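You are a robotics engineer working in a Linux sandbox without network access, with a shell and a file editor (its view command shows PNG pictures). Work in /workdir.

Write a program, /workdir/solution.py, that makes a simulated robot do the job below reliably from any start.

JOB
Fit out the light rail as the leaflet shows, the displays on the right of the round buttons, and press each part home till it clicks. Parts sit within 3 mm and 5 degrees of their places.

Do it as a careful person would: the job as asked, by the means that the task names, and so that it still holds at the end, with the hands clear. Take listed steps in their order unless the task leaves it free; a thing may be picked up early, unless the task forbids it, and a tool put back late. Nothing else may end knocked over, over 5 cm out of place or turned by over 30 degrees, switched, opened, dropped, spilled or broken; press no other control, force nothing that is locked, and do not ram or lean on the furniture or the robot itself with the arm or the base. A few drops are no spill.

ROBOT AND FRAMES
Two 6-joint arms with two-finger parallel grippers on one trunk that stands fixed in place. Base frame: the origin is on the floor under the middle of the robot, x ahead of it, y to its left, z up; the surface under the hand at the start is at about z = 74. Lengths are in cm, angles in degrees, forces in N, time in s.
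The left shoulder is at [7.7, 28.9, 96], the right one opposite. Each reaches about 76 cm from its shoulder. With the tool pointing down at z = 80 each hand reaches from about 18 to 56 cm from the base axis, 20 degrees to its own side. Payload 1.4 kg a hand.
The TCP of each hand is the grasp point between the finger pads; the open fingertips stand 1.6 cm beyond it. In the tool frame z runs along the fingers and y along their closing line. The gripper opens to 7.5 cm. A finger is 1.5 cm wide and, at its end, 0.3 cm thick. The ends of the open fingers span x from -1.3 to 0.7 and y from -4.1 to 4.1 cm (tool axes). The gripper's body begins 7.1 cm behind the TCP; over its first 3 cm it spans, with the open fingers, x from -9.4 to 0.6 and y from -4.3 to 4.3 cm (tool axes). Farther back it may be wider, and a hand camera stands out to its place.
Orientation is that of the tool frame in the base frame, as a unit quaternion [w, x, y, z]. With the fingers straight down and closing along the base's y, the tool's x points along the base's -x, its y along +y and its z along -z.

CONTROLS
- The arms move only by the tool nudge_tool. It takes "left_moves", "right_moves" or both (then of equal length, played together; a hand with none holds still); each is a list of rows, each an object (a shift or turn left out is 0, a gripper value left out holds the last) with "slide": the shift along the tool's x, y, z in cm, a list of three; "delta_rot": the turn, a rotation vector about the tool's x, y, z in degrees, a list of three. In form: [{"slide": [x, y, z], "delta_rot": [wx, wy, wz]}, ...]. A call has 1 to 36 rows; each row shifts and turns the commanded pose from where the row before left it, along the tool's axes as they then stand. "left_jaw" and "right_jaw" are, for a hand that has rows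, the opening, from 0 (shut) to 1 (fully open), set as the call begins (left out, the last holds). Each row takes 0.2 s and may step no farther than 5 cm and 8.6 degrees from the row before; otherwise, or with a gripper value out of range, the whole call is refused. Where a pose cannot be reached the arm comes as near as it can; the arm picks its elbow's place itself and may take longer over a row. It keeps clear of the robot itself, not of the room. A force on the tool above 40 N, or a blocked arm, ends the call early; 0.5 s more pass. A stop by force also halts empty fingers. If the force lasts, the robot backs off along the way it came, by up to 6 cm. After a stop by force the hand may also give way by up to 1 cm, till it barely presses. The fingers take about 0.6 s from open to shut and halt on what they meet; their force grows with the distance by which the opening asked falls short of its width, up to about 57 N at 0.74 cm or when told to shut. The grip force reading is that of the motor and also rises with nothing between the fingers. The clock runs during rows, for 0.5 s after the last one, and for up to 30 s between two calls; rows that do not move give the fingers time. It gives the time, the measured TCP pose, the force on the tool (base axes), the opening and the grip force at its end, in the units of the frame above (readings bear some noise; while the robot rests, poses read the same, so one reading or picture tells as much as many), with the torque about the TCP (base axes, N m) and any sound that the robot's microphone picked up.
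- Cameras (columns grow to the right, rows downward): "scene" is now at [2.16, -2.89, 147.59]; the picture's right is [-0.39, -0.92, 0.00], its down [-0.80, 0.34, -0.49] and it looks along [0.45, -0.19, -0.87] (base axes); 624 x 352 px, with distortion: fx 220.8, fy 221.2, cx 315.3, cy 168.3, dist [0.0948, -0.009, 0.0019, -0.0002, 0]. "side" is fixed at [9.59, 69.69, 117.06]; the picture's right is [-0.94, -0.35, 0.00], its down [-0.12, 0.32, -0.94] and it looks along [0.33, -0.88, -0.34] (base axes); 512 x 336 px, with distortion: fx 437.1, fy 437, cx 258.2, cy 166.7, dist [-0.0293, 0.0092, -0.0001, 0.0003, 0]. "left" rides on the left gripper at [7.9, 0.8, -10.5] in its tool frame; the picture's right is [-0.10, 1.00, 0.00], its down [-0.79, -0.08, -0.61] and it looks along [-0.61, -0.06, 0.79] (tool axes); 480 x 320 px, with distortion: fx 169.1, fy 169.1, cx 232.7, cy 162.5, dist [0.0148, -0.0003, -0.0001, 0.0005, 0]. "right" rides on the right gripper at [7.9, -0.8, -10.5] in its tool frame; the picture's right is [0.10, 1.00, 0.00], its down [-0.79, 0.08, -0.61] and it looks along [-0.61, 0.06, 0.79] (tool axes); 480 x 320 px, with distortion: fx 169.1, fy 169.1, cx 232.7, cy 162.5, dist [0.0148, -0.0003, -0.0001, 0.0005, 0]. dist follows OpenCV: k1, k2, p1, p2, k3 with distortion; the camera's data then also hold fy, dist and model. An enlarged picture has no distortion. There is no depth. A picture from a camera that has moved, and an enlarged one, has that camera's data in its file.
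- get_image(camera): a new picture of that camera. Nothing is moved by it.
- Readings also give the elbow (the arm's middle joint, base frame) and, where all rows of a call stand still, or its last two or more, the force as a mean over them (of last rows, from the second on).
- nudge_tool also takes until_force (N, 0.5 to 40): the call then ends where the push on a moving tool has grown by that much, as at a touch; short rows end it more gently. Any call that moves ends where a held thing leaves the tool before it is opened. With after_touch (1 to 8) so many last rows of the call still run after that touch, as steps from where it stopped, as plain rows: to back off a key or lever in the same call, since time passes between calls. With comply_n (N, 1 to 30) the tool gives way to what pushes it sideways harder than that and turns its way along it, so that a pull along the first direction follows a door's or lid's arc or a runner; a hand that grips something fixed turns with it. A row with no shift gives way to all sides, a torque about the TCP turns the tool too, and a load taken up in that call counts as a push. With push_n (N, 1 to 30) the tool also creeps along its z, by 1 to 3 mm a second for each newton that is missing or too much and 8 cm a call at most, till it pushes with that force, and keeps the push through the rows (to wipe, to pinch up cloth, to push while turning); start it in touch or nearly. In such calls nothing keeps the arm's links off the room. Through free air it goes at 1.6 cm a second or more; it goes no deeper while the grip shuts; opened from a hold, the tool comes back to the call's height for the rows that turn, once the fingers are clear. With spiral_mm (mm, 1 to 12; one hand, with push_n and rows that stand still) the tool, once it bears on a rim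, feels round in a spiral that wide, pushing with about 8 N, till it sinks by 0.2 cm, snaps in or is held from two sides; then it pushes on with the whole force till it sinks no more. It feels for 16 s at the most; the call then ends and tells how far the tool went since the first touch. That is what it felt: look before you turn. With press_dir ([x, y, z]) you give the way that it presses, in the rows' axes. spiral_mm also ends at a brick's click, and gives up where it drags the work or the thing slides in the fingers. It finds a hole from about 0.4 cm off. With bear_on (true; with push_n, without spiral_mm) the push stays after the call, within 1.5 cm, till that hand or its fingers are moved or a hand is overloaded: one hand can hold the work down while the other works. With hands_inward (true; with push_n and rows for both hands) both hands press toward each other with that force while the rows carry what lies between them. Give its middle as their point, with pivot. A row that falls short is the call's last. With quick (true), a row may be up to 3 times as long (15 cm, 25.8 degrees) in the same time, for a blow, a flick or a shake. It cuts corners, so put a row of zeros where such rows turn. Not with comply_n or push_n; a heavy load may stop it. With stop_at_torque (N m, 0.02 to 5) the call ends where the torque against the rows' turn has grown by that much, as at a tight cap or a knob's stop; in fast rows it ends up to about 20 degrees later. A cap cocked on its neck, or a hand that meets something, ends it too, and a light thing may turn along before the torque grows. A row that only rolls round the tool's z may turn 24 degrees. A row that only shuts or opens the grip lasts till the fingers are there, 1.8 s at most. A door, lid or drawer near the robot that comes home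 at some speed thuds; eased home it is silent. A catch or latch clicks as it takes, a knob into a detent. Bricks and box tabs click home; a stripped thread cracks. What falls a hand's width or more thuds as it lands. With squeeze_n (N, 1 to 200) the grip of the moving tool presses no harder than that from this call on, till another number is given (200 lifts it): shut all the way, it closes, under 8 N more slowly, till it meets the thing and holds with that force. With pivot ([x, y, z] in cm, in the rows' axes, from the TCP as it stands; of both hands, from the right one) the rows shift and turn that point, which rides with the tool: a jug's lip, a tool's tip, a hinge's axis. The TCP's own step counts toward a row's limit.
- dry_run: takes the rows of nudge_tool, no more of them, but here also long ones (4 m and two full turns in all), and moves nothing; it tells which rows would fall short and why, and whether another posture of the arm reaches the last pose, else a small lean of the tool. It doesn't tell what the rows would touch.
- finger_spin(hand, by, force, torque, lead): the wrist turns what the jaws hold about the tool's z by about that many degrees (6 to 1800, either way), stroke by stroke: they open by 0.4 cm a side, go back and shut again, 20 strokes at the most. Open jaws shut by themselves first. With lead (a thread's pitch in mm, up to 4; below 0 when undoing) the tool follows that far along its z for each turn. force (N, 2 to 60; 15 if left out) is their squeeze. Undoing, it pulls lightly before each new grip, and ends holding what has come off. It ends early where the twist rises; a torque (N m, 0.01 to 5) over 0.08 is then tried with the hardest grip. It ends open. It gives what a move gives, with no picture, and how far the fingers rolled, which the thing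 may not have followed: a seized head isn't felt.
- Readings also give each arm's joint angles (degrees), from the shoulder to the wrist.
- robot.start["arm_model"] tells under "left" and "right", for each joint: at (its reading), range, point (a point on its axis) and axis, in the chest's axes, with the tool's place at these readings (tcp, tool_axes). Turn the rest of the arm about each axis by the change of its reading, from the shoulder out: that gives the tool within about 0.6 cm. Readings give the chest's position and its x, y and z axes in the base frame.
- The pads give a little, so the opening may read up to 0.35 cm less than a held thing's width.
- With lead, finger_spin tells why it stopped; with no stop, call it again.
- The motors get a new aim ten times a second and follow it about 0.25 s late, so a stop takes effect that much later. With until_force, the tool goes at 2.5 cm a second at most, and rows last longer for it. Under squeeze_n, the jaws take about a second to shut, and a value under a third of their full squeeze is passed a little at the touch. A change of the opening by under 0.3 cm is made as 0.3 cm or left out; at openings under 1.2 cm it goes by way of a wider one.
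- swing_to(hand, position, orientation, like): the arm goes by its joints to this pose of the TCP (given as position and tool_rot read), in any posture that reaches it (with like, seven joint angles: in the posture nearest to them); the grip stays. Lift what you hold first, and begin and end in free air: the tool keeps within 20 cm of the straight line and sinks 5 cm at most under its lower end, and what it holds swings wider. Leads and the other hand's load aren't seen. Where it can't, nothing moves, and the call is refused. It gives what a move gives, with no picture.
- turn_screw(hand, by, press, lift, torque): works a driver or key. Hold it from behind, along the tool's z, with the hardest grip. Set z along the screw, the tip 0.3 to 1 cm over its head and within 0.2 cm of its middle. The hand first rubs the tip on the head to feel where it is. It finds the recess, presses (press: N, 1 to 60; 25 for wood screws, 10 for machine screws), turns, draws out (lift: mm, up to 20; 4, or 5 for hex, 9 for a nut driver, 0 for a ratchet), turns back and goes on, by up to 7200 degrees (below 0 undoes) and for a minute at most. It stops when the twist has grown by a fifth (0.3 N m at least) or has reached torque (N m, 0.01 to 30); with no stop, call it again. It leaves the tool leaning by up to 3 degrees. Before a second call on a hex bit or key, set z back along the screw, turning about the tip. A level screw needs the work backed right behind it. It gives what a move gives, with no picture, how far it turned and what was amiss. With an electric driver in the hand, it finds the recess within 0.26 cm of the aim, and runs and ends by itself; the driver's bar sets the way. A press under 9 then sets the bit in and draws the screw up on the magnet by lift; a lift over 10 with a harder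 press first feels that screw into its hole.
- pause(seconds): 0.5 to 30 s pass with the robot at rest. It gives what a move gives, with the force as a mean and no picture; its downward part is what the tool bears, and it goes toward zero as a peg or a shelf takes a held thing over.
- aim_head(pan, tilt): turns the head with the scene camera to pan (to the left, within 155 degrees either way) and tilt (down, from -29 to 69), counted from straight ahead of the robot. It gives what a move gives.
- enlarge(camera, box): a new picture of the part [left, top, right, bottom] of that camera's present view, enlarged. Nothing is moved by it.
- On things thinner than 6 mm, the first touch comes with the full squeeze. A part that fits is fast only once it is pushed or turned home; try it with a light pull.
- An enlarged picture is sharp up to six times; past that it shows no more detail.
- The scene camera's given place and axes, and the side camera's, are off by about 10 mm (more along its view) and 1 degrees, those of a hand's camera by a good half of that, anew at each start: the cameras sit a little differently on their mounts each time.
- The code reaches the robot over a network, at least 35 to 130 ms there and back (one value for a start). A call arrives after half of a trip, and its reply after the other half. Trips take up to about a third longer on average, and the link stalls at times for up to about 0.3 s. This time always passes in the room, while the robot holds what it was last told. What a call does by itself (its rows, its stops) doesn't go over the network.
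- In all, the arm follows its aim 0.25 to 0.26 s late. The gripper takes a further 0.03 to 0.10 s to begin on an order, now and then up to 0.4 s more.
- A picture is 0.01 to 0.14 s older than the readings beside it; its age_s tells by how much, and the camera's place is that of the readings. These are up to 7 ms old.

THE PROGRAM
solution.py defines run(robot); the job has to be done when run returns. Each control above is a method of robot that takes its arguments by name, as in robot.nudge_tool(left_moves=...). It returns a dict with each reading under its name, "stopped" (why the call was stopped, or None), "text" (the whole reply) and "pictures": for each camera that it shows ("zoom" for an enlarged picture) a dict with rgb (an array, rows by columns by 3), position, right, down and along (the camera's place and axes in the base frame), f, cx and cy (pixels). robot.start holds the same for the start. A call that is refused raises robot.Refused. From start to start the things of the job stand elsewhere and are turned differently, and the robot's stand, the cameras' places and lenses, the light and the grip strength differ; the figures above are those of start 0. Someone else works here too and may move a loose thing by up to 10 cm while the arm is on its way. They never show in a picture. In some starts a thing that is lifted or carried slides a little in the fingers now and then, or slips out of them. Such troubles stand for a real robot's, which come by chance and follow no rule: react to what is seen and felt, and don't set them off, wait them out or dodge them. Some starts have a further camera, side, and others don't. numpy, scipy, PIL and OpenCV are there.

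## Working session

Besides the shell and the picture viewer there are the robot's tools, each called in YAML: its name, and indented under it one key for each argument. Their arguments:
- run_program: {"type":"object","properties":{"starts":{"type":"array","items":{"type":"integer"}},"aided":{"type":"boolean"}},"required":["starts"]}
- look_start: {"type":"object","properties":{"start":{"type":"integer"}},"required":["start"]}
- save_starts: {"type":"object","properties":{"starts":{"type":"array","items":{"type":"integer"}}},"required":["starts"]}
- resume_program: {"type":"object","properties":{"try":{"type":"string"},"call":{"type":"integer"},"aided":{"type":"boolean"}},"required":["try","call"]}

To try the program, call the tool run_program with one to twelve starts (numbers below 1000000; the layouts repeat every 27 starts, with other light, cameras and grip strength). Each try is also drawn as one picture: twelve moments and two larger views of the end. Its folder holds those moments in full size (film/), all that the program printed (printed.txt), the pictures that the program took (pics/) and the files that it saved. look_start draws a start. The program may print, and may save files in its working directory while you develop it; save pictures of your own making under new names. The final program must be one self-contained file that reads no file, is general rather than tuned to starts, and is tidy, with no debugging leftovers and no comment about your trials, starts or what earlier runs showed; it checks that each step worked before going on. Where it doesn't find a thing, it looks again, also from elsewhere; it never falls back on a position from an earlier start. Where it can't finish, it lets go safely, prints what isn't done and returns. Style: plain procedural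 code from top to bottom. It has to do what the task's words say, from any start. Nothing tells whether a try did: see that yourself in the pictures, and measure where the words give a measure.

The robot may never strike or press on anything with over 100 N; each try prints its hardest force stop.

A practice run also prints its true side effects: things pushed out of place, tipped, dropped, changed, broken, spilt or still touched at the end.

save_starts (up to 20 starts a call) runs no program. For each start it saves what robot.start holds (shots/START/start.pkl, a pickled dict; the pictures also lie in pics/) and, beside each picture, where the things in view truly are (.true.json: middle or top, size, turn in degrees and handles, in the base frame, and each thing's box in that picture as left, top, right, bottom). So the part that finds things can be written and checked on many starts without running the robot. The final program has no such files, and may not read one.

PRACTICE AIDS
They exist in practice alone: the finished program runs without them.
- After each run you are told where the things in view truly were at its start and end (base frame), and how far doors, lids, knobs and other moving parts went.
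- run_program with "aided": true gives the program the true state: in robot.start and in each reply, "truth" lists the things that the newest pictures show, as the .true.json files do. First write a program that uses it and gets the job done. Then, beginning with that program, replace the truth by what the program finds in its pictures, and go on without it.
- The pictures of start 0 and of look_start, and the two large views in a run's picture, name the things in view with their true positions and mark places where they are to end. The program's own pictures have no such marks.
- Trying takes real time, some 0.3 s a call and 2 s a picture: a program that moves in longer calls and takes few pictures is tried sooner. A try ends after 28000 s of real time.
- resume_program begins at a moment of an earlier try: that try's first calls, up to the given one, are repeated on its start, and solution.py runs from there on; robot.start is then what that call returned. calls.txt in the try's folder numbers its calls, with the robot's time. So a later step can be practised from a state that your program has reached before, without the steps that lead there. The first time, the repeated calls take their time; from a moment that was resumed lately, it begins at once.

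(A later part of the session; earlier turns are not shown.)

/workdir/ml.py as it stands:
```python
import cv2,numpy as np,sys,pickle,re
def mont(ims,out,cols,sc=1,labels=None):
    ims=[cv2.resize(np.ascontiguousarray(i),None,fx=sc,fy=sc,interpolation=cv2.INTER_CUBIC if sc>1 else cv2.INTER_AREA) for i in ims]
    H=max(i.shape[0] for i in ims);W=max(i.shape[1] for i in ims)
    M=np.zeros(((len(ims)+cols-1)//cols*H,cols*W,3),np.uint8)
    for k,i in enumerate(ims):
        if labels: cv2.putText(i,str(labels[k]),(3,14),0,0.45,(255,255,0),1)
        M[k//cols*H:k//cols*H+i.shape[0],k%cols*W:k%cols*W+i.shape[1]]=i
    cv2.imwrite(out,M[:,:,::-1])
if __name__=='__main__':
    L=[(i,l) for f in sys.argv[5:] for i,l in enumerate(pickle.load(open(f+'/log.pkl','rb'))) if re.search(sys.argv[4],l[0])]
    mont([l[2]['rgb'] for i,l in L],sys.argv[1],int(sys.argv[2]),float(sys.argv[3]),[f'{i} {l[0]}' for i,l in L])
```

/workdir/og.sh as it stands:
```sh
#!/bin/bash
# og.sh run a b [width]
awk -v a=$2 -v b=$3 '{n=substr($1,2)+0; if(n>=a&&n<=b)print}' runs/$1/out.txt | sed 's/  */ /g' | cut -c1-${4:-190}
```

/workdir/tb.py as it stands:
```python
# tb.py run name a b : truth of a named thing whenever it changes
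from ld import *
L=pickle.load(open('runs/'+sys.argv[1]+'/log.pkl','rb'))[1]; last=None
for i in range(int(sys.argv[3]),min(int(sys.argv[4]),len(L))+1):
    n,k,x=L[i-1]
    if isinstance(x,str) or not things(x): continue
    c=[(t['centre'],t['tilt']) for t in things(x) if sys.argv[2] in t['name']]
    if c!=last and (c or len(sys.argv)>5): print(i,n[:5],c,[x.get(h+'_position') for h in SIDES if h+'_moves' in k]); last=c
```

```bash
cd /workdir && sed -n 675,683p runs/018_start132/calls.txt | tr '\n' ';'; python tb.py 018_start132 module 658 682 | cut -c1-250; cat pv.py
```

```text
675 1154.8 s nudge_tool;676 1162.5 s nudge_tool;677 1162.5 s enlarge;678 1164.9 s get_image;679 1175.4 s nudge_tool;680 1176.8 s nudge_tool;681 1176.9 s enlarge;682 1179.2 s get_image;683 1188.2 s nudge_tool;658 nudge [([48.0, -5.7, 76.9], 0), ([48.0, -15.6, 76.9], 0), ([48.0, -25.5, 76.9], 0), ([53.2, -19.5, 75.3], 0)] [[53.2, -19.41, 78.94]]
660 nudge [([48.0, -5.7, 76.9], 0), ([48.0, -15.6, 76.9], 0), ([48.0, -25.5, 76.9], 0), ([53.2, -19.6, 75.3], 0)] [[53.42, -19.3, 76.64]]
661 nudge [([48.0, -5.7, 76.9], 0), ([48.0, -15.6, 76.9], 0), ([48.0, -25.5, 76.9], 0), ([53.2, -19.6, 76.5], 0)] [[53.31, -19.33, 77.96]]
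662 nudge [([48.0, -5.7, 76.9], 0), ([48.0, -15.6, 76.9], 0), ([48.0, -25.5, 76.9], 0), ([52.9, -19.7, 81.3], 0)] [[53.03, -19.6, 82.61]]
664 nudge [([48.0, -5.7, 76.9], 0), ([48.0, -15.6, 76.9], 0), ([48.0, -25.5, 76.9], 0), ([51.4, -10.9, 78.7], 18)] [[48.17, -10.55, 84.62]]
# usage: pv.py rundir cols scale idx...   (idx = 1-based call numbers or ranges a-b; only pictures are shown)
import pickle,sys,cv2,numpy as np
from ml import mont
ims=[];L=None
cols,sc=int(sys.argv[1]),float(sys.argv[2])
for a in sys.argv[3:]:
    if '_' in a: L=pickle.load(open('runs/'+a+'/log.pkl','rb'))[1]; continue
    lo,hi=(map(int,a.split('-')) if '-' in a else (int(a),int(a)))
    for i in range(lo,hi+1):
        n,k,x=L[i-1]
        if n in('get_image','enlarge'):
            im=list(x['pictures'].values())[0]['rgb'].copy(); im=cv2.resize(im,(480,320)); cv2.putText(im,str(i),(5,25),0,.9,(255,255,0),2); ims.append(im)
mont(ims,'v/a.png',cols,sc)
```

```bash
cd /workdir && python pv.py 2 1 018_start132 677-682
```

```text
(no output)
```

View /workdir/v/a.png

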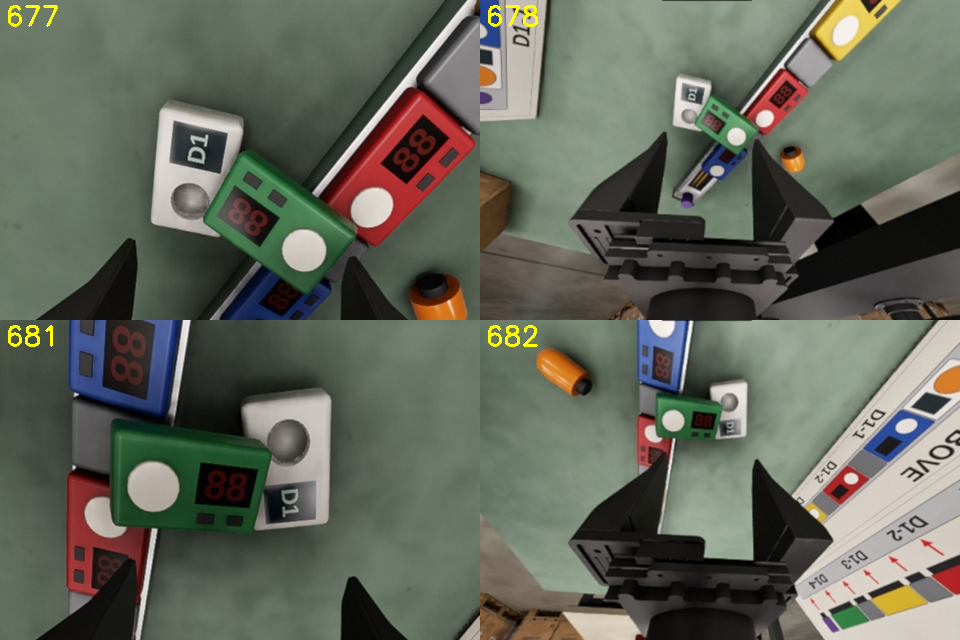

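```bash
cd /workdir && sed -i '/trace("  through"/d' src/p9_survey.py && ./mk.sh && cp -r src src_025 && rm -f /tmp/sv_*.pkl
```

```text
(no output)
```

run_program:
  starts: [135,136,137,139,140,141,143,144,145,146,147,148]
  aided: true

```text
start 135: the program ran to its end; ended at 1009 s after 614 calls; force stops 0; side effects: none; picture: runs/025_start135/film.png
truly, at the start (base frame, cm): end terminator middle [50.6, -11.6, 75.0], turned -92.0 degrees; zone controller middle [55.9, -20.3, 75.6], turned 61.0 degrees; light module middle [55.2, -36.9, 75.3], turned -49.0 degrees; blank cover middle [28.4, -26.8, 75.1], turned -165.0 degrees; light module middle [48.0, 20.3, 75.3], turned 5.0 degrees; blank cover middle [67.0, -45.2, 75.1], turned -157.0 degrees; light module middle [30.7, -15.3, 75.3], turned 12.0 degrees; blank cover middle [30.5, -46.3, 75.1], turned -71.0 degrees; light module middle [36.7, 6.8, 75.3], turned 33.0 degrees; end terminator middle [33.2, -4.4, 75.0], turned 87.0 degrees; beacon middle [64.8, 11.4, 75.5], turned 26.0 degrees; leaflet middle [75.4, -15.9, 87.3], turned -97.0 degrees
truly, at the end (base frame, cm): end terminator middle [43.0, -40.4, 77.1], turned -134.0 degrees; zone controller middle [43.0, 0.8, 77.2], turned -91.0 degrees; light module middle [43.0, -5.7, 76.9], turned -90.0 degrees; blank cover middle [43.0, -20.6, 76.7], turned 89.0 degrees; light module middle [43.0, -15.6, 76.9], turned -89.0 degrees; blank cover middle [43.0, -30.5, 76.7], turned 90.0 degrees; light module middle [43.0, -25.5, 76.9], turned -91.0 degrees; blank cover middle [43.0, -10.7, 76.7], turned 90.0 degrees; light module middle [43.0, -35.5, 76.9], turned -90.0 degrees; end terminator middle [43.0, 5.4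, 77.1], turned -136.0 degrees; beacon middle [43.0, 2.0, 80.3], turned 173.0 degrees
Done: every part has clicked home on the rail.

start 136: the program ran to its end; ended at 1213 s after 773 calls; force stops 0; side effects: none; picture: runs/025_start136/film.png
truly, at the start (base frame, cm): end terminator middle [54.5, 23.7, 75.0], turned -35.0 degrees; zone controller middle [41.4, 14.6, 75.6], turned 58.0 degrees; light module middle [59.3, -14.9, 75.3], turned -81.0 degrees; blank cover middle [58.1, -24.9, 75.1], turned -113.0 degrees; light module middle [51.1, 38.7, 75.3], turned 25.0 degrees; blank cover middle [54.3, -0.3, 75.1], turned 97.0 degrees; light module middle [41.3, -34.0, 75.3], turned -75.0 degrees; blank cover middle [57.6, -33.8, 75.1], turned 9.0 degrees; light module middle [29.9, 8.6, 75.3], turned -22.0 degrees; end terminator middle [55.9, 50.4, 75.0], turned -88.0 degrees; beacon middle [54.5, 5.8, 75.5], turned -10.0 degrees
truly, at the end (base frame, cm): end terminator middle [48.0, -15.4, 77.1], turned -171.0 degrees; zone controller middle [48.0, 25.8, 77.2], turned -90.0 degrees; light module middle [48.0, 19.3, 76.9], turned -91.0 degrees; blank cover middle [48.0, -5.5, 76.7], turned -90.0 degrees; light module middle [48.0, 9.4, 76.9], turned -91.0 degrees; blank cover middle [48.0, 14.3, 76.7], turned 89.0 degrees; light module middle [48.0, -0.5, 76.9], turned -90.0 degrees; blank cover middle [48.0, 4.4, 76.7], turned -90.0 degrees; light module middle [48.0, -10.5, 76.9], turned -90.0 degrees; end terminator middle [48.0, 30.4, 77.1], turned 121.0 degrees; beacon middle [48.0, 27.0, 80.3], turned -153.0 degrees
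Done: every part has clicked home on the rail.

start 137: the program ran to its end; ended at 1049 s after 652 calls; force stops 0; side effects: none; picture: runs/025_start137/film.png
truly, at the start (base frame, cm): end terminator middle [55.6, 3.9, 75.0], turned -61.0 degrees; zone controller middle [62.9, -4.5, 75.6], turned -76.0 degrees; light module middle [30.3, -21.1, 75.3], turned 41.0 degrees; blank cover middle [56.4, -27.5, 75.1], turned 49.0 degrees; light module middle [44.2, 21.2, 75.3], turned 136.0 degrees; blank cover middle [64.7, -53.9, 75.1], turned -43.0 degrees; light module middle [42.0, -4.0, 75.3], turned -174.0 degrees; blank cover middle [44.0, -44.5, 75.1], turned 56.0 degrees; light module middle [54.6, -13.2, 75.3], turned 70.0 degrees; end terminator middle [34.2, 21.0, 75.0], turned 18.0 degrees; beacon middle [62.0, 19.4, 75.5], turned 0.0 degrees
truly, at the end (base frame, cm): end terminator middle [48.0, 10.4, 77.1], turned -139.0 degrees; zone controller middle [48.0, 5.8, 77.2], turned -90.0 degrees; light module middle [48.0, -0.7, 76.9], turned -90.0 degrees; blank cover middle [48.0, -15.6, 76.7], turned 90.0 degrees; light module middle [48.0, -10.6, 76.9], turned -90.0 degrees; blank cover middle [48.0, -25.5, 76.7], turned -90.0 degrees; light module middle [48.0, -20.5, 76.9], turned -90.0 degrees; blank cover middle [48.0, -5.7, 76.7], turned 90.0 degrees; light module middle [48.0, -30.5, 76.9], turned -90.0 degrees; end terminator middle [48.0, -35.4, 77.1], turned -119.0 degrees; beacon middle [48.0, 7.0, 80.3], turned 102.0 degrees
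Done: every part has clicked home on the rail.

start 139: the program ran to its end; ended at 1010 s after 604 calls; force stops 0; side effects: none; picture: runs/025_start139/film.png
truly, at the start (base frame, cm): end terminator middle [36.4, 1.6, 75.0], turned -64.0 degrees; zone controller middle [58.9, -35.9, 75.6], turned -111.0 degrees; light module middle [56.1, -46.0, 75.3], turned 169.0 degrees; blank cover middle [32.1, -42.8, 75.1], turned -131.0 degrees; light module middle [58.5, 0.8, 75.3], turned 96.0 degrees; blank cover middle [66.7, -51.0, 75.1], turned -178.0 degrees; light module middle [48.5, -19.2, 75.3], turned 72.0 degrees; blank cover middle [47.3, -4.0, 75.1], turned -10.0 degrees; light module middle [50.9, 12.0, 75.3], turned 144.0 degrees; end terminator middle [26.0, 2.1, 75.0], turned -3.0 degrees; beacon middle [57.8, 26.2, 75.5], turned 117.0 degrees; leaflet middle [76.2, -14.4, 87.3], turned -90.0 degrees
truly, at the end (base frame, cm): end terminator middle [43.0, -40.4, 77.1], turned -165.0 degrees; zone controller middle [43.0, 0.8, 77.2], turned -90.0 degrees; light module middle [43.0, -5.7, 76.9], turned -90.0 degrees; blank cover middle [43.0, -10.7, 76.7], turned -91.0 degrees; light module middle [43.0, -15.6, 76.9], turned -90.0 degrees; blank cover middle [43.0, -30.5, 76.7], turned -89.0 degrees; light module middle [43.0, -25.5, 76.9], turned -91.0 degrees; blank cover middle [43.0, -20.6, 76.7], turned 90.0 degrees; light module middle [43.0, -35.5, 76.9], turned -91.0 degrees; end terminator middle [43.0, 5.4, 77.1], turned 103.0 degrees; beacon middle [43.0, 2.0, 80.3], turned 57.0 degrees
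Done: every part has clicked home on the rail.

start 140: the program ran to its end; ended at 941 s after 598 calls; force stops 1, the hardest at 52 N; side effects: none; picture: runs/025_start140/film.png
truly, at the start (base frame, cm): end terminator middle [56.1, 36.9, 75.0], turned -52.0 degrees; zone controller middle [61.2, -23.8, 75.6], turned 105.0 degrees; light module middle [52.4, -37.6, 75.3], turned 155.0 degrees; blank cover middle [70.7, -36.3, 75.1], turned 21.0 degrees; light module middle [60.8, 15.4, 75.3], turned 113.0 degrees; blank cover middle [61.3, -10.7, 75.1], turned -134.0 degrees; light module middle [51.7, -52.1, 75.3], turned 23.0 degrees; blank cover middle [25.4, -27.8, 75.1], turned -92.0 degrees; light module middle [39.5, 17.7, 75.3], turned 47.0 degrees; end terminator middle [43.5, -0.5, 75.0], turned 146.0 degrees; beacon middle [48.3, 23.5, 75.5], turned 89.0 degrees
truly, at the end (base frame, cm): end terminator middle [48.0, 15.4, 77.1], turned -147.0 degrees; zone controller middle [48.0, 10.8, 77.2], turned -90.0 degrees; light module middle [48.0, 4.3, 76.9], turned -91.0 degrees; blank cover middle [48.0, -20.5, 76.7], turned -90.0 degrees; light module middle [48.0, -5.6, 76.9], turned -90.0 degrees; blank cover middle [48.0, -0.7, 76.7], turned -90.0 degrees; light module middle [48.0, -15.5, 76.9], turned -90.0 degrees; blank cover middle [48.0, -10.6, 76.7], turned -90.0 degrees; light module middle [48.0, -25.5, 76.9], turned -89.0 degrees; end terminator middle [48.0, -30.4, 77.1], turned -124.0 degrees; beacon middle [48.0, 12.0, 80.3], turned 83.0 degrees
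Done: every part has clicked home on the rail.

start 141: the program ran to its end; ended at 1085 s after 654 calls; force stops 0; side effects: none; picture: runs/025_start141/film.png
truly, at the start (base frame, cm): end terminator middle [41.5, 8.5, 75.0], turned 3.0 degrees; zone controller middle [56.4, -4.5, 75.6], turned 115.0 degrees; light module middle [58.7, -51.1, 75.3], turned 88.0 degrees; blank cover middle [35.2, -56.2, 75.1], turned -72.0 degrees; light module middle [29.9, 10.6, 75.3], turned -13.0 degrees; blank cover middle [57.1, -36.1, 75.1], turned 180.0 degrees; light module middle [36.6, -15.9, 75.3], turned 105.0 degrees; blank cover middle [56.7, -25.7, 75.1], turned -148.0 degrees; light module middle [69.7, 14.5, 75.3], turned -71.0 degrees; end terminator middle [54.3, 2.1, 75.0], turned -13.0 degrees; beacon middle [53.8, -12.5, 75.5], turned -58.0 degrees
truly, at the end (base frame, cm): end terminator middle [48.0, -40.4, 77.1], turned -103.0 degrees; zone controller middle [48.0, 0.8, 77.2], turned -90.0 degrees; light module middle [48.0, -5.7, 76.9], turned -90.0 degrees; blank cover middle [48.0, -10.7, 76.7], turned 91.0 degrees; light module middle [48.0, -15.6, 76.9], turned -90.0 degrees; blank cover middle [48.0, -30.5, 76.7], turned 89.0 degrees; light module middle [48.0, -25.5, 76.9], turned -90.0 degrees; blank cover middle [48.0, -20.6, 76.7], turned -90.0 degrees; light module middle [48.0, -35.5, 76.9], turned -91.0 degrees; end terminator middle [48.0, 5.4, 77.1], turned 139.0 degrees; beacon middle [48.0, 2.0, 80.3], turned -161.0 degrees
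Done: every part has clicked home on the rail.

start 143: the program ran to its end; ended at 1054 s after 660 calls; force stops 0; side effects: none; picture: runs/025_start143/film.png
truly, at the start (base frame, cm): end terminator middle [72.0, 32.5, 75.0], turned -126.0 degrees; zone controller middle [55.9, 9.7, 75.6], turned 174.0 degrees; light module middle [32.0, -21.8, 75.3], turned -51.0 degrees; blank cover middle [52.5, -21.8, 75.1], turned 8.0 degrees; light module middle [36.6, 25.1, 75.3], turned 125.0 degrees; blank cover middle [62.7, -31.7, 75.1], turned -148.0 degrees; light module middle [39.5, -7.2, 75.3], turned -91.0 degrees; blank cover middle [54.5, -4.0, 75.1], turned 156.0 degrees; light module middle [68.7, 42.1, 75.3], turned 39.0 degrees; end terminator middle [63.1, 29.5, 75.0], turned -73.0 degrees; beacon middle [50.0, 37.4, 75.5], turned -78.0 degrees
truly, at the end (base frame, cm): end terminator middle [48.0, 20.4, 77.1], turned 159.0 degrees; zone controller middle [48.0, 15.8, 77.2], turned -91.0 degrees; light module middle [48.0, 9.3, 76.9], turned -90.0 degrees; blank cover middle [48.0, -5.6, 76.7], turned 90.0 degrees; light module middle [48.0, -0.6, 76.9], turned -90.0 degrees; blank cover middle [48.0, -15.5, 76.7], turned -90.0 degrees; light module middle [48.0, -10.5, 76.9], turned -90.0 degrees; blank cover middle [48.0, 4.3, 76.7], turned 90.0 degrees; light module middle [48.0, -20.5, 76.9], turned -89.0 degrees; end terminator middle [48.0, -25.4, 77.1], turned -122.0 degrees; beacon middle [48.0, 17.0, 80.3], turned 80.0 degrees
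Done: every part has clicked home on the rail.

start 144: the program ran to its end; ended at 964 s after 586 calls; force stops 0; side effects: none; picture: runs/025_start144/film.png
truly, at the start (base frame, cm): end terminator middle [55.4, 2.5, 75.0], turned -116.0 degrees; zone controller middle [63.1, -5.6, 75.6], turned 69.0 degrees; light module middle [54.4, -15.3, 75.3], turned 62.0 degrees; blank cover middle [49.3, -48.4, 75.1], turned 45.0 degrees; light module middle [62.1, 34.7, 75.3], turned -113.0 degrees; blank cover middle [33.6, -38.9, 75.1], turned -24.0 degrees; light module middle [56.1, -34.6, 75.3], turned 112.0 degrees; blank cover middle [31.3, -17.9, 75.1], turned 68.0 degrees; light module middle [53.7, 21.4, 75.3], turned 83.0 degrees; end terminator middle [38.9, 13.1, 75.0], turned -170.0 degrees; beacon middle [38.3, 23.1, 75.5], turned -32.0 degrees
truly, at the end (base frame, cm): end terminator middle [48.0, 15.4, 77.1], turned 174.0 degrees; zone controller middle [48.0, 10.8, 77.2], turned -90.0 degrees; light module middle [48.0, 4.3, 76.9], turned -90.0 degrees; blank cover middle [48.0, -0.7, 76.7], turned 90.0 degrees; light module middle [48.0, -5.6, 76.9], turned -90.0 degrees; blank cover middle [48.0, -20.5, 76.7], turned -90.0 degrees; light module middle [48.0, -15.5, 76.9], turned -90.0 degrees; blank cover middle [48.0, -10.6, 76.7], turned 89.0 degrees; light module middle [48.0, -25.5, 76.9], turned -91.0 degrees; end terminator middle [48.0, -30.4, 77.1], turned -102.0 degrees; beacon middle [48.0, 12.0, 80.3], turned 62.0 degrees
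Done: every part has clicked home on the rail.

start 145: the program ran to its end; ended at 1118 s after 695 calls; force stops 0; side effects: none; picture: runs/025_start145/film.png
truly, at the start (base frame, cm): end terminator middle [30.8, 4.6, 75.0], turned -82.0 degrees; zone controller middle [28.8, 13.3, 75.6], turned -40.0 degrees; light module middle [50.6, -36.3, 75.3], turned -159.0 degrees; blank cover middle [67.8, -33.9, 75.1], turned 159.0 degrees; light module middle [44.4, 35.9, 75.3], turned 78.0 degrees; blank cover middle [61.7, -8.8, 75.1], turned 140.0 degrees; light module middle [54.3, -23.1, 75.3], turned -25.0 degrees; blank cover middle [37.7, 6.3, 75.1], turned -151.0 degrees; light module middle [58.8, 40.8, 75.3], turned 35.0 degrees; end terminator middle [55.3, 20.9, 75.0], turned -53.0 degrees; beacon middle [59.8, 12.5, 75.5], turned -57.0 degrees
truly, at the end (base frame, cm): end terminator middle [48.0, -25.4, 77.1], turned -120.0 degrees; zone controller middle [48.0, 15.8, 77.2], turned -90.0 degrees; light module middle [48.0, 9.3, 76.9], turned -90.0 degrees; blank cover middle [48.0, -15.5, 76.7], turned -89.0 degrees; light module middle [48.0, -0.6, 76.9], turned -90.0 degrees; blank cover middle [48.0, -5.6, 76.7], turned 90.0 degrees; light module middle [48.0, -10.5, 76.9], turned -90.0 degrees; blank cover middle [48.0, 4.3, 76.7], turned -90.0 degrees; light module middle [48.0, -20.5, 76.9], turned -90.0 degrees; end terminator middle [48.0, 20.4, 77.1], turned -141.0 degrees; beacon middle [48.0, 17.0, 80.3], turned 56.0 degrees
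Done: every part has clicked home on the rail.

start 146: the program ran to its end; ended at 1438 s after 905 calls; force stops 1, the hardest at 40 N; side effects: none; picture: runs/025_start146/film.png
truly, at the start (base frame, cm): end terminator middle [49.7, 32.8, 75.0], turned -6.0 degrees; zone controller middle [55.0, 3.9, 75.6], turned -121.0 degrees; light module middle [43.4, -36.6, 75.3], turned -129.0 degrees; blank cover middle [54.6, -23.0, 75.1], turned -101.0 degrees; light module middle [36.1, 45.4, 75.3], turned 94.0 degrees; blank cover middle [74.7, -28.6, 75.1], turned 113.0 degrees; light module middle [61.3, -45.8, 75.3], turned 133.0 degrees; blank cover middle [42.0, 14.7, 75.1], turned 154.0 degrees; light module middle [32.1, 17.3, 75.3], turned -26.0 degrees; end terminator middle [51.0, 23.7, 75.0], turned -10.0 degrees; beacon middle [67.8, 34.8, 75.5], turned 109.0 degrees
truly, at the end (base frame, cm): end terminator middle [48.0, 20.4, 77.1], turned 111.0 degrees; zone controller middle [48.0, 15.8, 77.2], turned -90.0 degrees; light module middle [48.0, 9.3, 76.9], turned -89.0 degrees; blank cover middle [48.0, -5.6, 76.7], turned -90.0 degrees; light module middle [48.0, -0.6, 76.9], turned -91.0 degrees; blank cover middle [48.0, -15.5, 76.7], turned -90.0 degrees; light module middle [48.0, -10.5, 76.9], turned -91.0 degrees; blank cover middle [48.0, 4.3, 76.7], turned -90.0 degrees; light module middle [48.0, -20.5, 76.9], turned -91.0 degrees; end terminator middle [48.0, -25.4, 77.1], turned -77.0 degrees; beacon middle [48.0, 17.0, 80.3], turned 84.0 degrees
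Done: every part has clicked home on the rail.

start 147: the program ran to its end; ended at 1050 s after 637 calls; force stops 0; side effects: none; picture: runs/025_start147/film.png
truly, at the start (base frame, cm): end terminator middle [38.8, 18.8, 75.0], turned 27.0 degrees; zone controller middle [56.3, -1.6, 75.6], turned -69.0 degrees; light module middle [60.4, -25.0, 75.3], turned 89.0 degrees; blank cover middle [66.1, -45.8, 75.1], turned 5.0 degrees; light module middle [57.4, 26.0, 75.3], turned -12.0 degrees; blank cover middle [71.6, -28.4, 75.1], turned -58.0 degrees; light module middle [54.1, -13.4, 75.3], turned -79.0 degrees; blank cover middle [31.6, -35.3, 75.1], turned 165.0 degrees; light module middle [54.1, 13.8, 75.3], turned -163.0 degrees; end terminator middle [41.8, 29.8, 75.0], turned 72.0 degrees; beacon middle [36.6, -4.7, 75.5], turned -21.0 degrees
truly, at the end (base frame, cm): end terminator middle [48.0, 20.4, 77.1], turned 78.0 degrees; zone controller middle [48.0, 15.8, 77.2], turned -90.0 degrees; light module middle [48.0, 9.3, 76.9], turned -90.0 degrees; blank cover middle [48.0, -5.6, 76.7], turned 90.0 degrees; light module middle [48.0, -0.6, 76.9], turned -90.0 degrees; blank cover middle [48.0, -15.5, 76.7], turned 89.0 degrees; light module middle [48.0, -10.5, 76.9], turned -89.0 degrees; blank cover middle [48.0, 4.3, 76.7], turned -90.0 degrees; light module middle [48.0, -20.5, 76.9], turned -90.0 degrees; end terminator middle [48.0, -25.4, 77.1], turned -114.0 degrees; beacon middle [48.0, 17.0, 80.3], turned 67.0 degrees
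Done: every part has clicked home on the rail.

start 148: the program ran to its end; ended at 1250 s after 766 calls; force stops 0; side effects: none; picture: runs/025_start148/film.png
truly, at the start (base frame, cm): end terminator middle [51.8, 29.8, 75.0], turned -112.0 degrees; zone controller middle [53.9, -34.4, 75.6], turned -43.0 degrees; light module middle [49.6, -45.3, 75.3], turned 90.0 degrees; blank cover middle [40.9, -38.4, 75.1], turned 169.0 degrees; light module middle [70.0, 7.3, 75.3], turned 90.0 degrees; blank cover middle [33.9, -37.6, 75.1], turned -154.0 degrees; light module middle [37.0, -21.5, 75.3], turned 154.0 degrees; blank cover middle [54.3, -17.7, 75.1], turned -162.0 degrees; light module middle [42.1, -4.5, 75.3], turned -121.0 degrees; end terminator middle [59.3, 8.0, 75.0], turned -38.0 degrees; beacon middle [43.3, 18.7, 75.5], turned 34.0 degrees
truly, at the end (base frame, cm): end terminator middle [48.0, -35.4, 77.1], turned -108.0 degrees; zone controller middle [48.0, 5.8, 77.2], turned -90.0 degrees; light module middle [48.0, -0.7, 76.9], turned -90.0 degrees; blank cover middle [48.0, -5.7, 76.7], turned -89.0 degrees; light module middle [48.0, -10.6, 76.9], turned -90.0 degrees; blank cover middle [48.0, -15.6, 76.7], turned -90.0 degrees; light module middle [48.0, -20.5, 76.9], turned -89.0 degrees; blank cover middle [48.0, -25.5, 76.7], turned -90.0 degrees; light module middle [48.0, -30.5, 76.9], turned -90.0 degrees; end terminator middle [48.0, 10.4, 77.1], turned 150.0 degrees; beacon middle [48.0, 7.0, 80.3], turned 125.0 degrees
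Done: every part has clicked home on the rail.
```

```bash
cd /workdir; for d in runs/025_*; do echo == $d; grep -E "STOP|REACH|LOST|UNSEEN|GONE|pop|thud|gpressed|pressed 30|REFUSED|pluck " $d/out.txt | sed 's/  */ /g' | cut -c1-150; done
```

```text
== runs/025_start135
[346] STOP in row 8 (right hand): it sank and bears again, or is held from two sides
[400] STOP in row 8 (right hand): it sank and bears again, or is held from two sides
[440] STOP in row 8 (right hand): it sank and bears again, or is held from two sides
[473] STOP in row 8 (right hand): it sank and bears again, or is held from two sides
[602] gpressed 14 [ 0.08 -0.05 0.34 0.17 0.32 -0.24] [ -2.54 -1.67 -12.3 ] [([43.0, 2.0, 80.3], 0)]
== runs/025_start136
[245] STOP in row 8 (right hand): it sank and bears again, or is held from two sides
[391] STOP in row 8 (right hand): it sank and bears again, or is held from two sides
[425] STOP in row 8 (right hand): it sank and bears again, or is held from two sides
[554] gpressed 14 [-0. -0.04 0.36 -0.52 0.21 0.05] [ -2.52 2.12 -14.2 ] [([48.0, 26.9, 80.3], 0)]
[694] REACH row 3 (row 3: the arm would meet the robot's body; short by 1.2 cm and 0.0 degrees)
[695] REACH row 1 (row 1: the arm would meet the robot's body; short by 1.0 cm and 0.0 degrees)
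[696] REACH row 1 (row 1: the arm would meet the robot's body; short by 1.5 cm and 0.0 degrees)
[719] STOP in row 8 (left hand): it sank and bears again, or is held from two sides
[754] STOP in row 8 (left hand): it sank and bears again, or is held from two sides
== runs/025_start137
[116] STOP in row 8 (right hand): it sank and bears again, or is held from two sides
[275] STOP in row 4 (right hand): the held thing left the tool
[275] LOST
[354] STOP in row 8 (left hand): it sank and bears again, or is held from two sides
[415] STOP in row 8 (right hand): it sank and bears again, or is held from two sides
[453] STOP in row 8 (right hand): it sank and bears again, or is held from two sides
[477] STOP in row 4 (right hand): the held thing left the tool
[477] LOST
[510] STOP in row 8 (right hand): it sank and bears again, or is held from two sides
[641] gpressed 14 [ 0.13 -0.22 0.51 0.7 0.82 -0.04] [ -1.08 -3.46 -13.8 ] [([48.0, 6.9, 80.3], 1)]
== runs/025_start139
[391] STOP in row 8 (right hand): it sank and bears again, or is held from two sides
[425] STOP in row 8 (right hand): it sank and bears again, or is held from two sides
[480] STOP in row 8 (right hand): it sank and bears again, or is held from two sides
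[592] gpressed 14 [ 0.11 -0.03 0.43 -0.18 0.84 0.31] [ -0.56 -2.51 -14.4 ] [([43.0, 2.0, 80.4], 1)]
[593] gpressed 22 [ 0.12 -0.08 0.63 -0.02 1. 0.16] [ -1.48 -1.12 -23.6 ] [([43.0, 2.0, 80.3], 0)]
== runs/025_start140
[76] STOP in row 8 (right hand): it sank and bears again, or is held from two sides
[292] STOP in row 8 (right hand): it sank and bears again, or is held from two sides
[306] pressed 30 [-0.34 0.41 0.47] [-3.3, -3.4, 28.2]
[307] STOP in row 6 (left hand): the force on the tool passed its limit at 52 N (the readings are from after the stop); the commanded
[307] pressed 30 [-0.15 0.23 0.76] [0.4, -2.0, 6.7]
[349] STOP in row 8 (right hand): it sank and bears again, or is held from two sides
[407] STOP in row 8 (right hand): it sank and bears again, or is held from two sides
[441] STOP in row 8 (right hand): it sank and bears again, or is held from two sides
[478] STOP in row 8 (right hand): it sank and bears again, or is held from two sides
[586] gpressed 14 [ 0.17 0.08 0.29 -0.15 0.53 0.48] [ -2.37 0.13 -14.8 ] [([48.0, 11.9, 80.4], 1)]
[587] gpressed 22 [ 0.12 0.12 0.48 -0.11 0.69 0.59] [ -2.83 2.28 -21.8 ] [([48.0, 12.0, 80.3], 0)]
== runs/025_start141
[116] STOP in row 8 (right hand): it sank and bears again, or is held from two sides
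[321] STOP in row 8 (right hand): it sank and bears again, or is held from two sides
[361] STOP in row 8 (right hand): it sank and bears again, or is held from two sides
[403] STOP in row 8 (right hand): it sank and bears again, or is held from two sides
[465] STOP in row 8 (right hand): it sank and bears again, or is held from two sides
[563] UNSEEN beacon
[571] UNSEEN beacon
[582] pluck [ 54.97 -13.82 75.1 ] [np.float64(3.7056191607432147), np.float64(0.1430338173765932), np.float64(12.376661295182487)] [ 54.78 -13.59 75.8
[588] REACH row 20 (row 20: the arm would meet the robot's body; short by 0.0 cm and 0.0 degrees)
[641] gpressed 14 [ 0.19 -0.1 0.39 0.45 0.94 0.11] [ -2.32 -1.47 -14.96] [([48.0, 1.9, 80.3], 1)]
[642] gpressed 22 [ 0.13 -0.17 0.67 0.32 1.26 0. ] [ -2.28 -2.88 -23.49] [([48.0, 2.0, 80.3], 0)]
== runs/025_start143
[137] STOP in row 4 (right hand): the held thing left the tool
[138] LOST
[286] STOP in row 8 (right hand): it sank and bears again, or is held from two sides
[380] STOP in row 8 (left hand): it sank and bears again, or is held from two sides
[415] STOP in row 8 (right hand): it sank and bears again, or is held from two sides
[472] STOP in row 8 (right hand): it sank and bears again, or is held from two sides
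[526] STOP in row 8 (left hand): it sank and bears again, or is held from two sides
[581] gpressed 14 [ 0.23 0.07 0.63 -0.51 1.37 0.68] [ -1.82 -1.07 -15.2 ] [([48.0, 17.0, 80.3], 2)]
[582] gpressed 22 [ 0.24 0.04 0.78 -0.27 1.44 0.67] [ -2.69 1.04 -22.9 ] [([48.0, 17.0, 80.3], 0)]
== runs/025_start144
[306] STOP in row 8 (left hand): it sank and bears again, or is held from two sides
[360] STOP in row 8 (right hand): it sank and bears again, or is held from two sides
[394] STOP in row 8 (right hand): it sank and bears again, or is held from two sides
[448] STOP in row 8 (right hand): it sank and bears again, or is held from two sides
[574] gpressed 14 [ 0.18 -0.05 0.19 0.42 0.6 0.21] [ -1.82 -0.57 -15.7 ] [([48.0, 12.0, 80.4], 1)]
[575] gpressed 22 [ 0.16 -0.15 0.39 0.3 0.79 0.06] [ -3.36 -1.64 -21.2 ] [([48.0, 12.0, 80.3], 0)]
== runs/025_start145
[316] STOP in row 8 (left hand): it sank and bears again, or is held from two sides
[360] STOP in row 8 (left hand): it sank and bears again, or is held from two sides
[368] REACH row 3 (row 3: the arm can't take that pose from this posture; short by 0.8 cm and 0.0 degrees)
[369] REACH row 2 (row 2: joint 4 at its end (1 is at the shoulder); short by 1.0 cm and 0.0 degrees)
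[370] REACH row 1 (row 1: joint 4 at its end (1 is at the shoulder); short by 0.8 cm and 0.0 degrees)
[390] STOP in row 6 (left hand): the held thing left the tool
[390] LOST
[430] STOP in row 8 (left hand): it sank and bears again, or is held from two sides
[490] STOP in row 8 (right hand): it sank and bears again, or is held from two sides
[575] STOP in row 8 (right hand): it sank and bears again, or is held from two sides
[684] gpressed 14 [ 0.08 -0.05 0.38 -0.1 0.25 0.19] [ -2.68 1.93 -15. ] [([48.0, 17.0, 80.3], 1)]
== runs/025_start146
[77] STOP in row 8 (left hand): it sank and bears again, or is held from two sides
[169] STOP in row 6 (right hand): the force on the tool passed its limit at 40 N (the readings are from after the stop); the commande
[312] STOP in row 8 (left hand): the held thing left the tool
[312] LOST
[346] STOP in row 8 (left hand): it sank and bears again, or is held from two sides
[370] STOP in row 5 (left hand): the held thing left the tool
[370] LOST
[393] STOP in row 30 (left hand): the held thing left the tool
[393] LOST
[427] STOP in row 8 (right hand): it sank and bears again, or is held from two sides
[518] STOP in row 8 (right hand): it sank and bears again, or is held from two sides
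[578] STOP in row 8 (left hand): it sank and bears again, or is held from two sides
[600] STOP in row 8 (left hand): it sank and bears again, or is held from two sides
[687] UNSEEN beacon
[697] STOP in row 32 (right hand): the arm was blocked (hand on something outside)
[718] UNSEEN beacon
[730] pluck [69.14 34.77 75.1 ] [np.float64(3.770361551216711), np.float64(0.1906812036779712), np.float64(3.495934785121108)] [ 68.77 34.64 76.36 0.0
[737] REACH row 5 (row 5: the arm would meet the robot's body; short by 0.0 cm and 0.0 degrees)
[750] STOP in row 33 (right hand): the arm was blocked (hand on something outside)
[790] STOP in row 25 (left hand): the held thing left the tool
[790] LOST
[810] UNSEEN beacon
[829] UNSEEN beacon
[894] gpressed 14 [ 0.09 0.06 0.43 -0.03 0.87 0.52] [ -0.29 -1.2 -13. ] [([48.0, 17.0, 80.3], 0)]
== runs/025_start147
[223] REACH row 1 (row 1: the arm can't take that pose from this posture; short by 0.0 cm and 3.0 degrees)
[317] STOP in row 8 (left hand): it sank and bears again, or is held from two sides
[351] STOP in row 8 (left hand): it sank and bears again, or is held from two sides
[375] STOP in row 4 (right hand): the held thing left the tool
[375] LOST
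[389] pluck [ 49.81 -12.52 77.5 ] [np.float64(4.799835710773841), np.float64(0.24875964235891396), np.float64(17.793706413402646)] [ 49.68 -12.49 79.2
[430] STOP in row 8 (right hand): it sank and bears again, or is held from two sides
[491] STOP in row 8 (right hand): it sank and bears again, or is held from two sides
[626] gpressed 14 [ 0.15 -0.03 0.31 0. 0.89 0.24] [ -1.57 -0.7 -14.7 ] [([48.0, 17.0, 80.3], 0)]
== runs/025_start148
[119] REACH row 1 (row 1: the arm can't take that pose from this posture; short by 0.0 cm and 4.0 degrees)
[298] REACH row 1 (row 1: the arm can't take that pose from this posture; short by 0.0 cm and 3.0 degrees)
[325] STOP in row 4 (right hand): the held thing left the tool
[325] LOST
[365] STOP in row 8 (right hand): it sank and bears again, or is held from two sides
[398] STOP in row 8 (right hand): it sank and bears again, or is held from two sides
[457] STOP in row 8 (right hand): it sank and bears again, or is held from two sides
[589] gpressed 14 [ 0.12 0.08 0.43 -0.42 0.7 -0.23] [ -1.99 -0.94 -15.6 ] [([48.0, 7.0, 80.3], 0)]
[649] STOP in row 8 (right hand): it sank and bears again, or is held from two sides
[677] pressed 30 [-0.31 0.1 0.17] [-1.3, -4.5, 28.3]
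[678] pressed 30 [-0.4 0.05 -0.07] [-0.7, -4.2, 29.2]
[687] STOP in row 4 (right hand): the held thing left the tool
[687] LOST
[701] pluck [49.78 -9.29 77.5 ] [np.float64(5.078380830741729), np.float64(0.3), np.float64(18.662999588604663)] [49.78 -9.39 78.3 0. -0. 90. ]
[747] STOP in row 8 (right hand): it sank and bears again, or is held from two sides
```

```bash
cd /workdir && python pv.py 4 0.75 025_start141 556-571 025_start146 680-687 697-718 803-810; ./og.sh 025_start146 676 850 170 | grep -v " held \| rail \| off "
```

```text
[680] SOUND snap
[680] pressed 20 [ 0.04 -0.04 -0.1 ] [-3.1, -2.3, 20.2]
[681] DONE end terminator
[686] seen [ 0.01 -4.71 2.94 -131.13 0. -0. ] 0.52 0.53
[686] beacon left inf True [-90, 0] [ 92.94 -57.06] [48.92 16.27]
[686] drag [-0.98 0.17 0. ] None
[687] UNSEEN beacon
[695] SURVEY [('beacon', [89.0, -61.0, 76.0, -82.0, 60.0, 82.0])]
[697] STOP in row 32 (right hand): the arm was blocked (hand on something outside)
[705] seen [ -0. -4.19 3.4 -93.01 0.02 -0.02] 0.46 0.62
[705] beacon left inf True [-90, 0] [ 92.33 -56.81] [48.92 16.27]
[705] drag [-0.98 0.17 0. ] None
[711] seen [ 0.03 -2.5 -0.92 56.71 -0.03 -0.01] 0.31 0.52
[711] beacon left inf True [-90, 0] [ 92.31 -54.14] [48.92 16.27]
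[711] drag [-0.98 0.17 0. ] None
[714] seen [-0.04 0.97 -0.81 7.23 0.02 0. ] 0.37 0.61
[714] beacon left inf True [-90, 0] [ 92.39 -55.4 ] [48.92 16.27]
[714] drag [-0.98 0.17 0. ] None
[717] seen [-0.04 -2.05 -1.64 -1.16 0.02 -0. ] 0.39 0.70
[717] beacon left inf True [-90, 0] [ 95. -55.04] [48.92 16.27]
[717] drag [-0.98 0.17 0. ] None
[718] UNSEEN beacon
[726] SURVEY [('beacon', [89.0, -61.0, 76.0, -82.0, 60.0, 82.0])]
[730] pluck [69.14 34.77 75.1 ] [np.float64(3.770361551216711), np.float64(0.1906812036779712), np.float64(3.495934785121108)] [ 68.77 34.64 76.36 0.04 -31.4 29.26]
[735] plucked 4.35
[737] REACH row 5 (row 5: the arm would meet the robot's body; short by 0.0 cm and 0.0 degrees)
[737] lower 0.95 [0.4, 1.1, 1.1]
[748] SURVEY [('beacon', [89.0, -61.0, 76.0, -82.0, 60.0, 82.0])]
[750] STOP in row 33 (right hand): the arm was blocked (hand on something outside)
[755] seen [ -0.16 -0.75 0.19 -80.92 0.04 -0.03] 0.40 0.63
[755] beacon left inf True [-90, 0] [ 90.05 -60.93] [48.92 16.27]
[755] drag [-0.94 0.34 0. ] None
[755] drag [-0.94 0.34 0. ] None
[763] SURVEY [('beacon', [89.0, -61.0, 76.0, -82.0, 60.0, 82.0])]
[768] seen [ -0.13 -4.69 5.42 -27.26 0.02 -0.01] 0.32 0.43
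[768] beacon left inf True [-90, 0] [ 92.19 -54.72] [48.92 16.27]
[768] drag [-0.98 0.17 0. ] None
[776] SURVEY [('beacon', [28.0, -11.0, 76.0, -37.0, 84.0, 37.0])]
[780] seen [ 0.06 -0.35 -0.36 1.07 -0.02 -0. ] 0.87 0.98
[780] beacon left 3.39 True [-45, 45] [ 28.23 -11.54] [48.92 16.27]
[782] check [ 0.01 -0.04 0.27 -0.02 0.02 0.12] 0.96
[785] at [-0. -0.04 0.12 0.14 -0.4 0.05] [1.0, 0.9, 1.4]
[786] shut 2.99
[789] slid 0.15 [-0.02 -0.01 0.04 -0.02 0.01 -0.01] 0.69 21
[790] LOST
[800] SURVEY [('beacon', [89.0, -61.0, 76.0, -82.0, 60.0, 82.0])]
[809] seen [-0.14 -2.84 1.41 16.86 0.07 0.01] 0.37 0.59
[809] beacon left inf True [-90, 0] [ 91.65 -59.11] [48.92 16.27]
[809] drag [-0.98 0.17 0. ] None
[810] UNSEEN beacon
[818] SURVEY [('beacon', [89.0, -61.0, 76.0, -82.0, 60.0, 82.0])]
[823] seen [ 0. -4.45 5.88 -36.15 -0. 0. ] 0.49 0.59
[823] beacon left inf True [-90, 0] [ 91.81 -54.37] [48.92 16.27]
[823] drag [-0.98 0.17 0. ] None
[828] seen [ -0.1 2.84 -2.8 -78.07 0.03 -0.02] 0.49 0.54
[828] beacon left inf True [-90, 0] [ 92.4 -58.31] [48.92 16.27]
[828] drag [-0.98 0.17 0. ] None
[829] UNSEEN beacon
[837] SURVEY [('beacon', [26.0, 6.0, 76.0, -8.0, 90.0, 8.0])]
[840] seen [ 0.13 -0.22 -0.14 0.93 0.09 0. ] 0.75 0.92
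[840] beacon left 6.04 False [10, 10] [25.81 5.84] [ 28.62 -11.16]
[842] check [ 0.09 -0. 0.16 0. 0. -0. ] 0.82
[845] at [ 0.06 0.03 0.03 0.05 -0.01 0.02] [-0.1, 0.1, 0.8]
[846] shut 2.99
```

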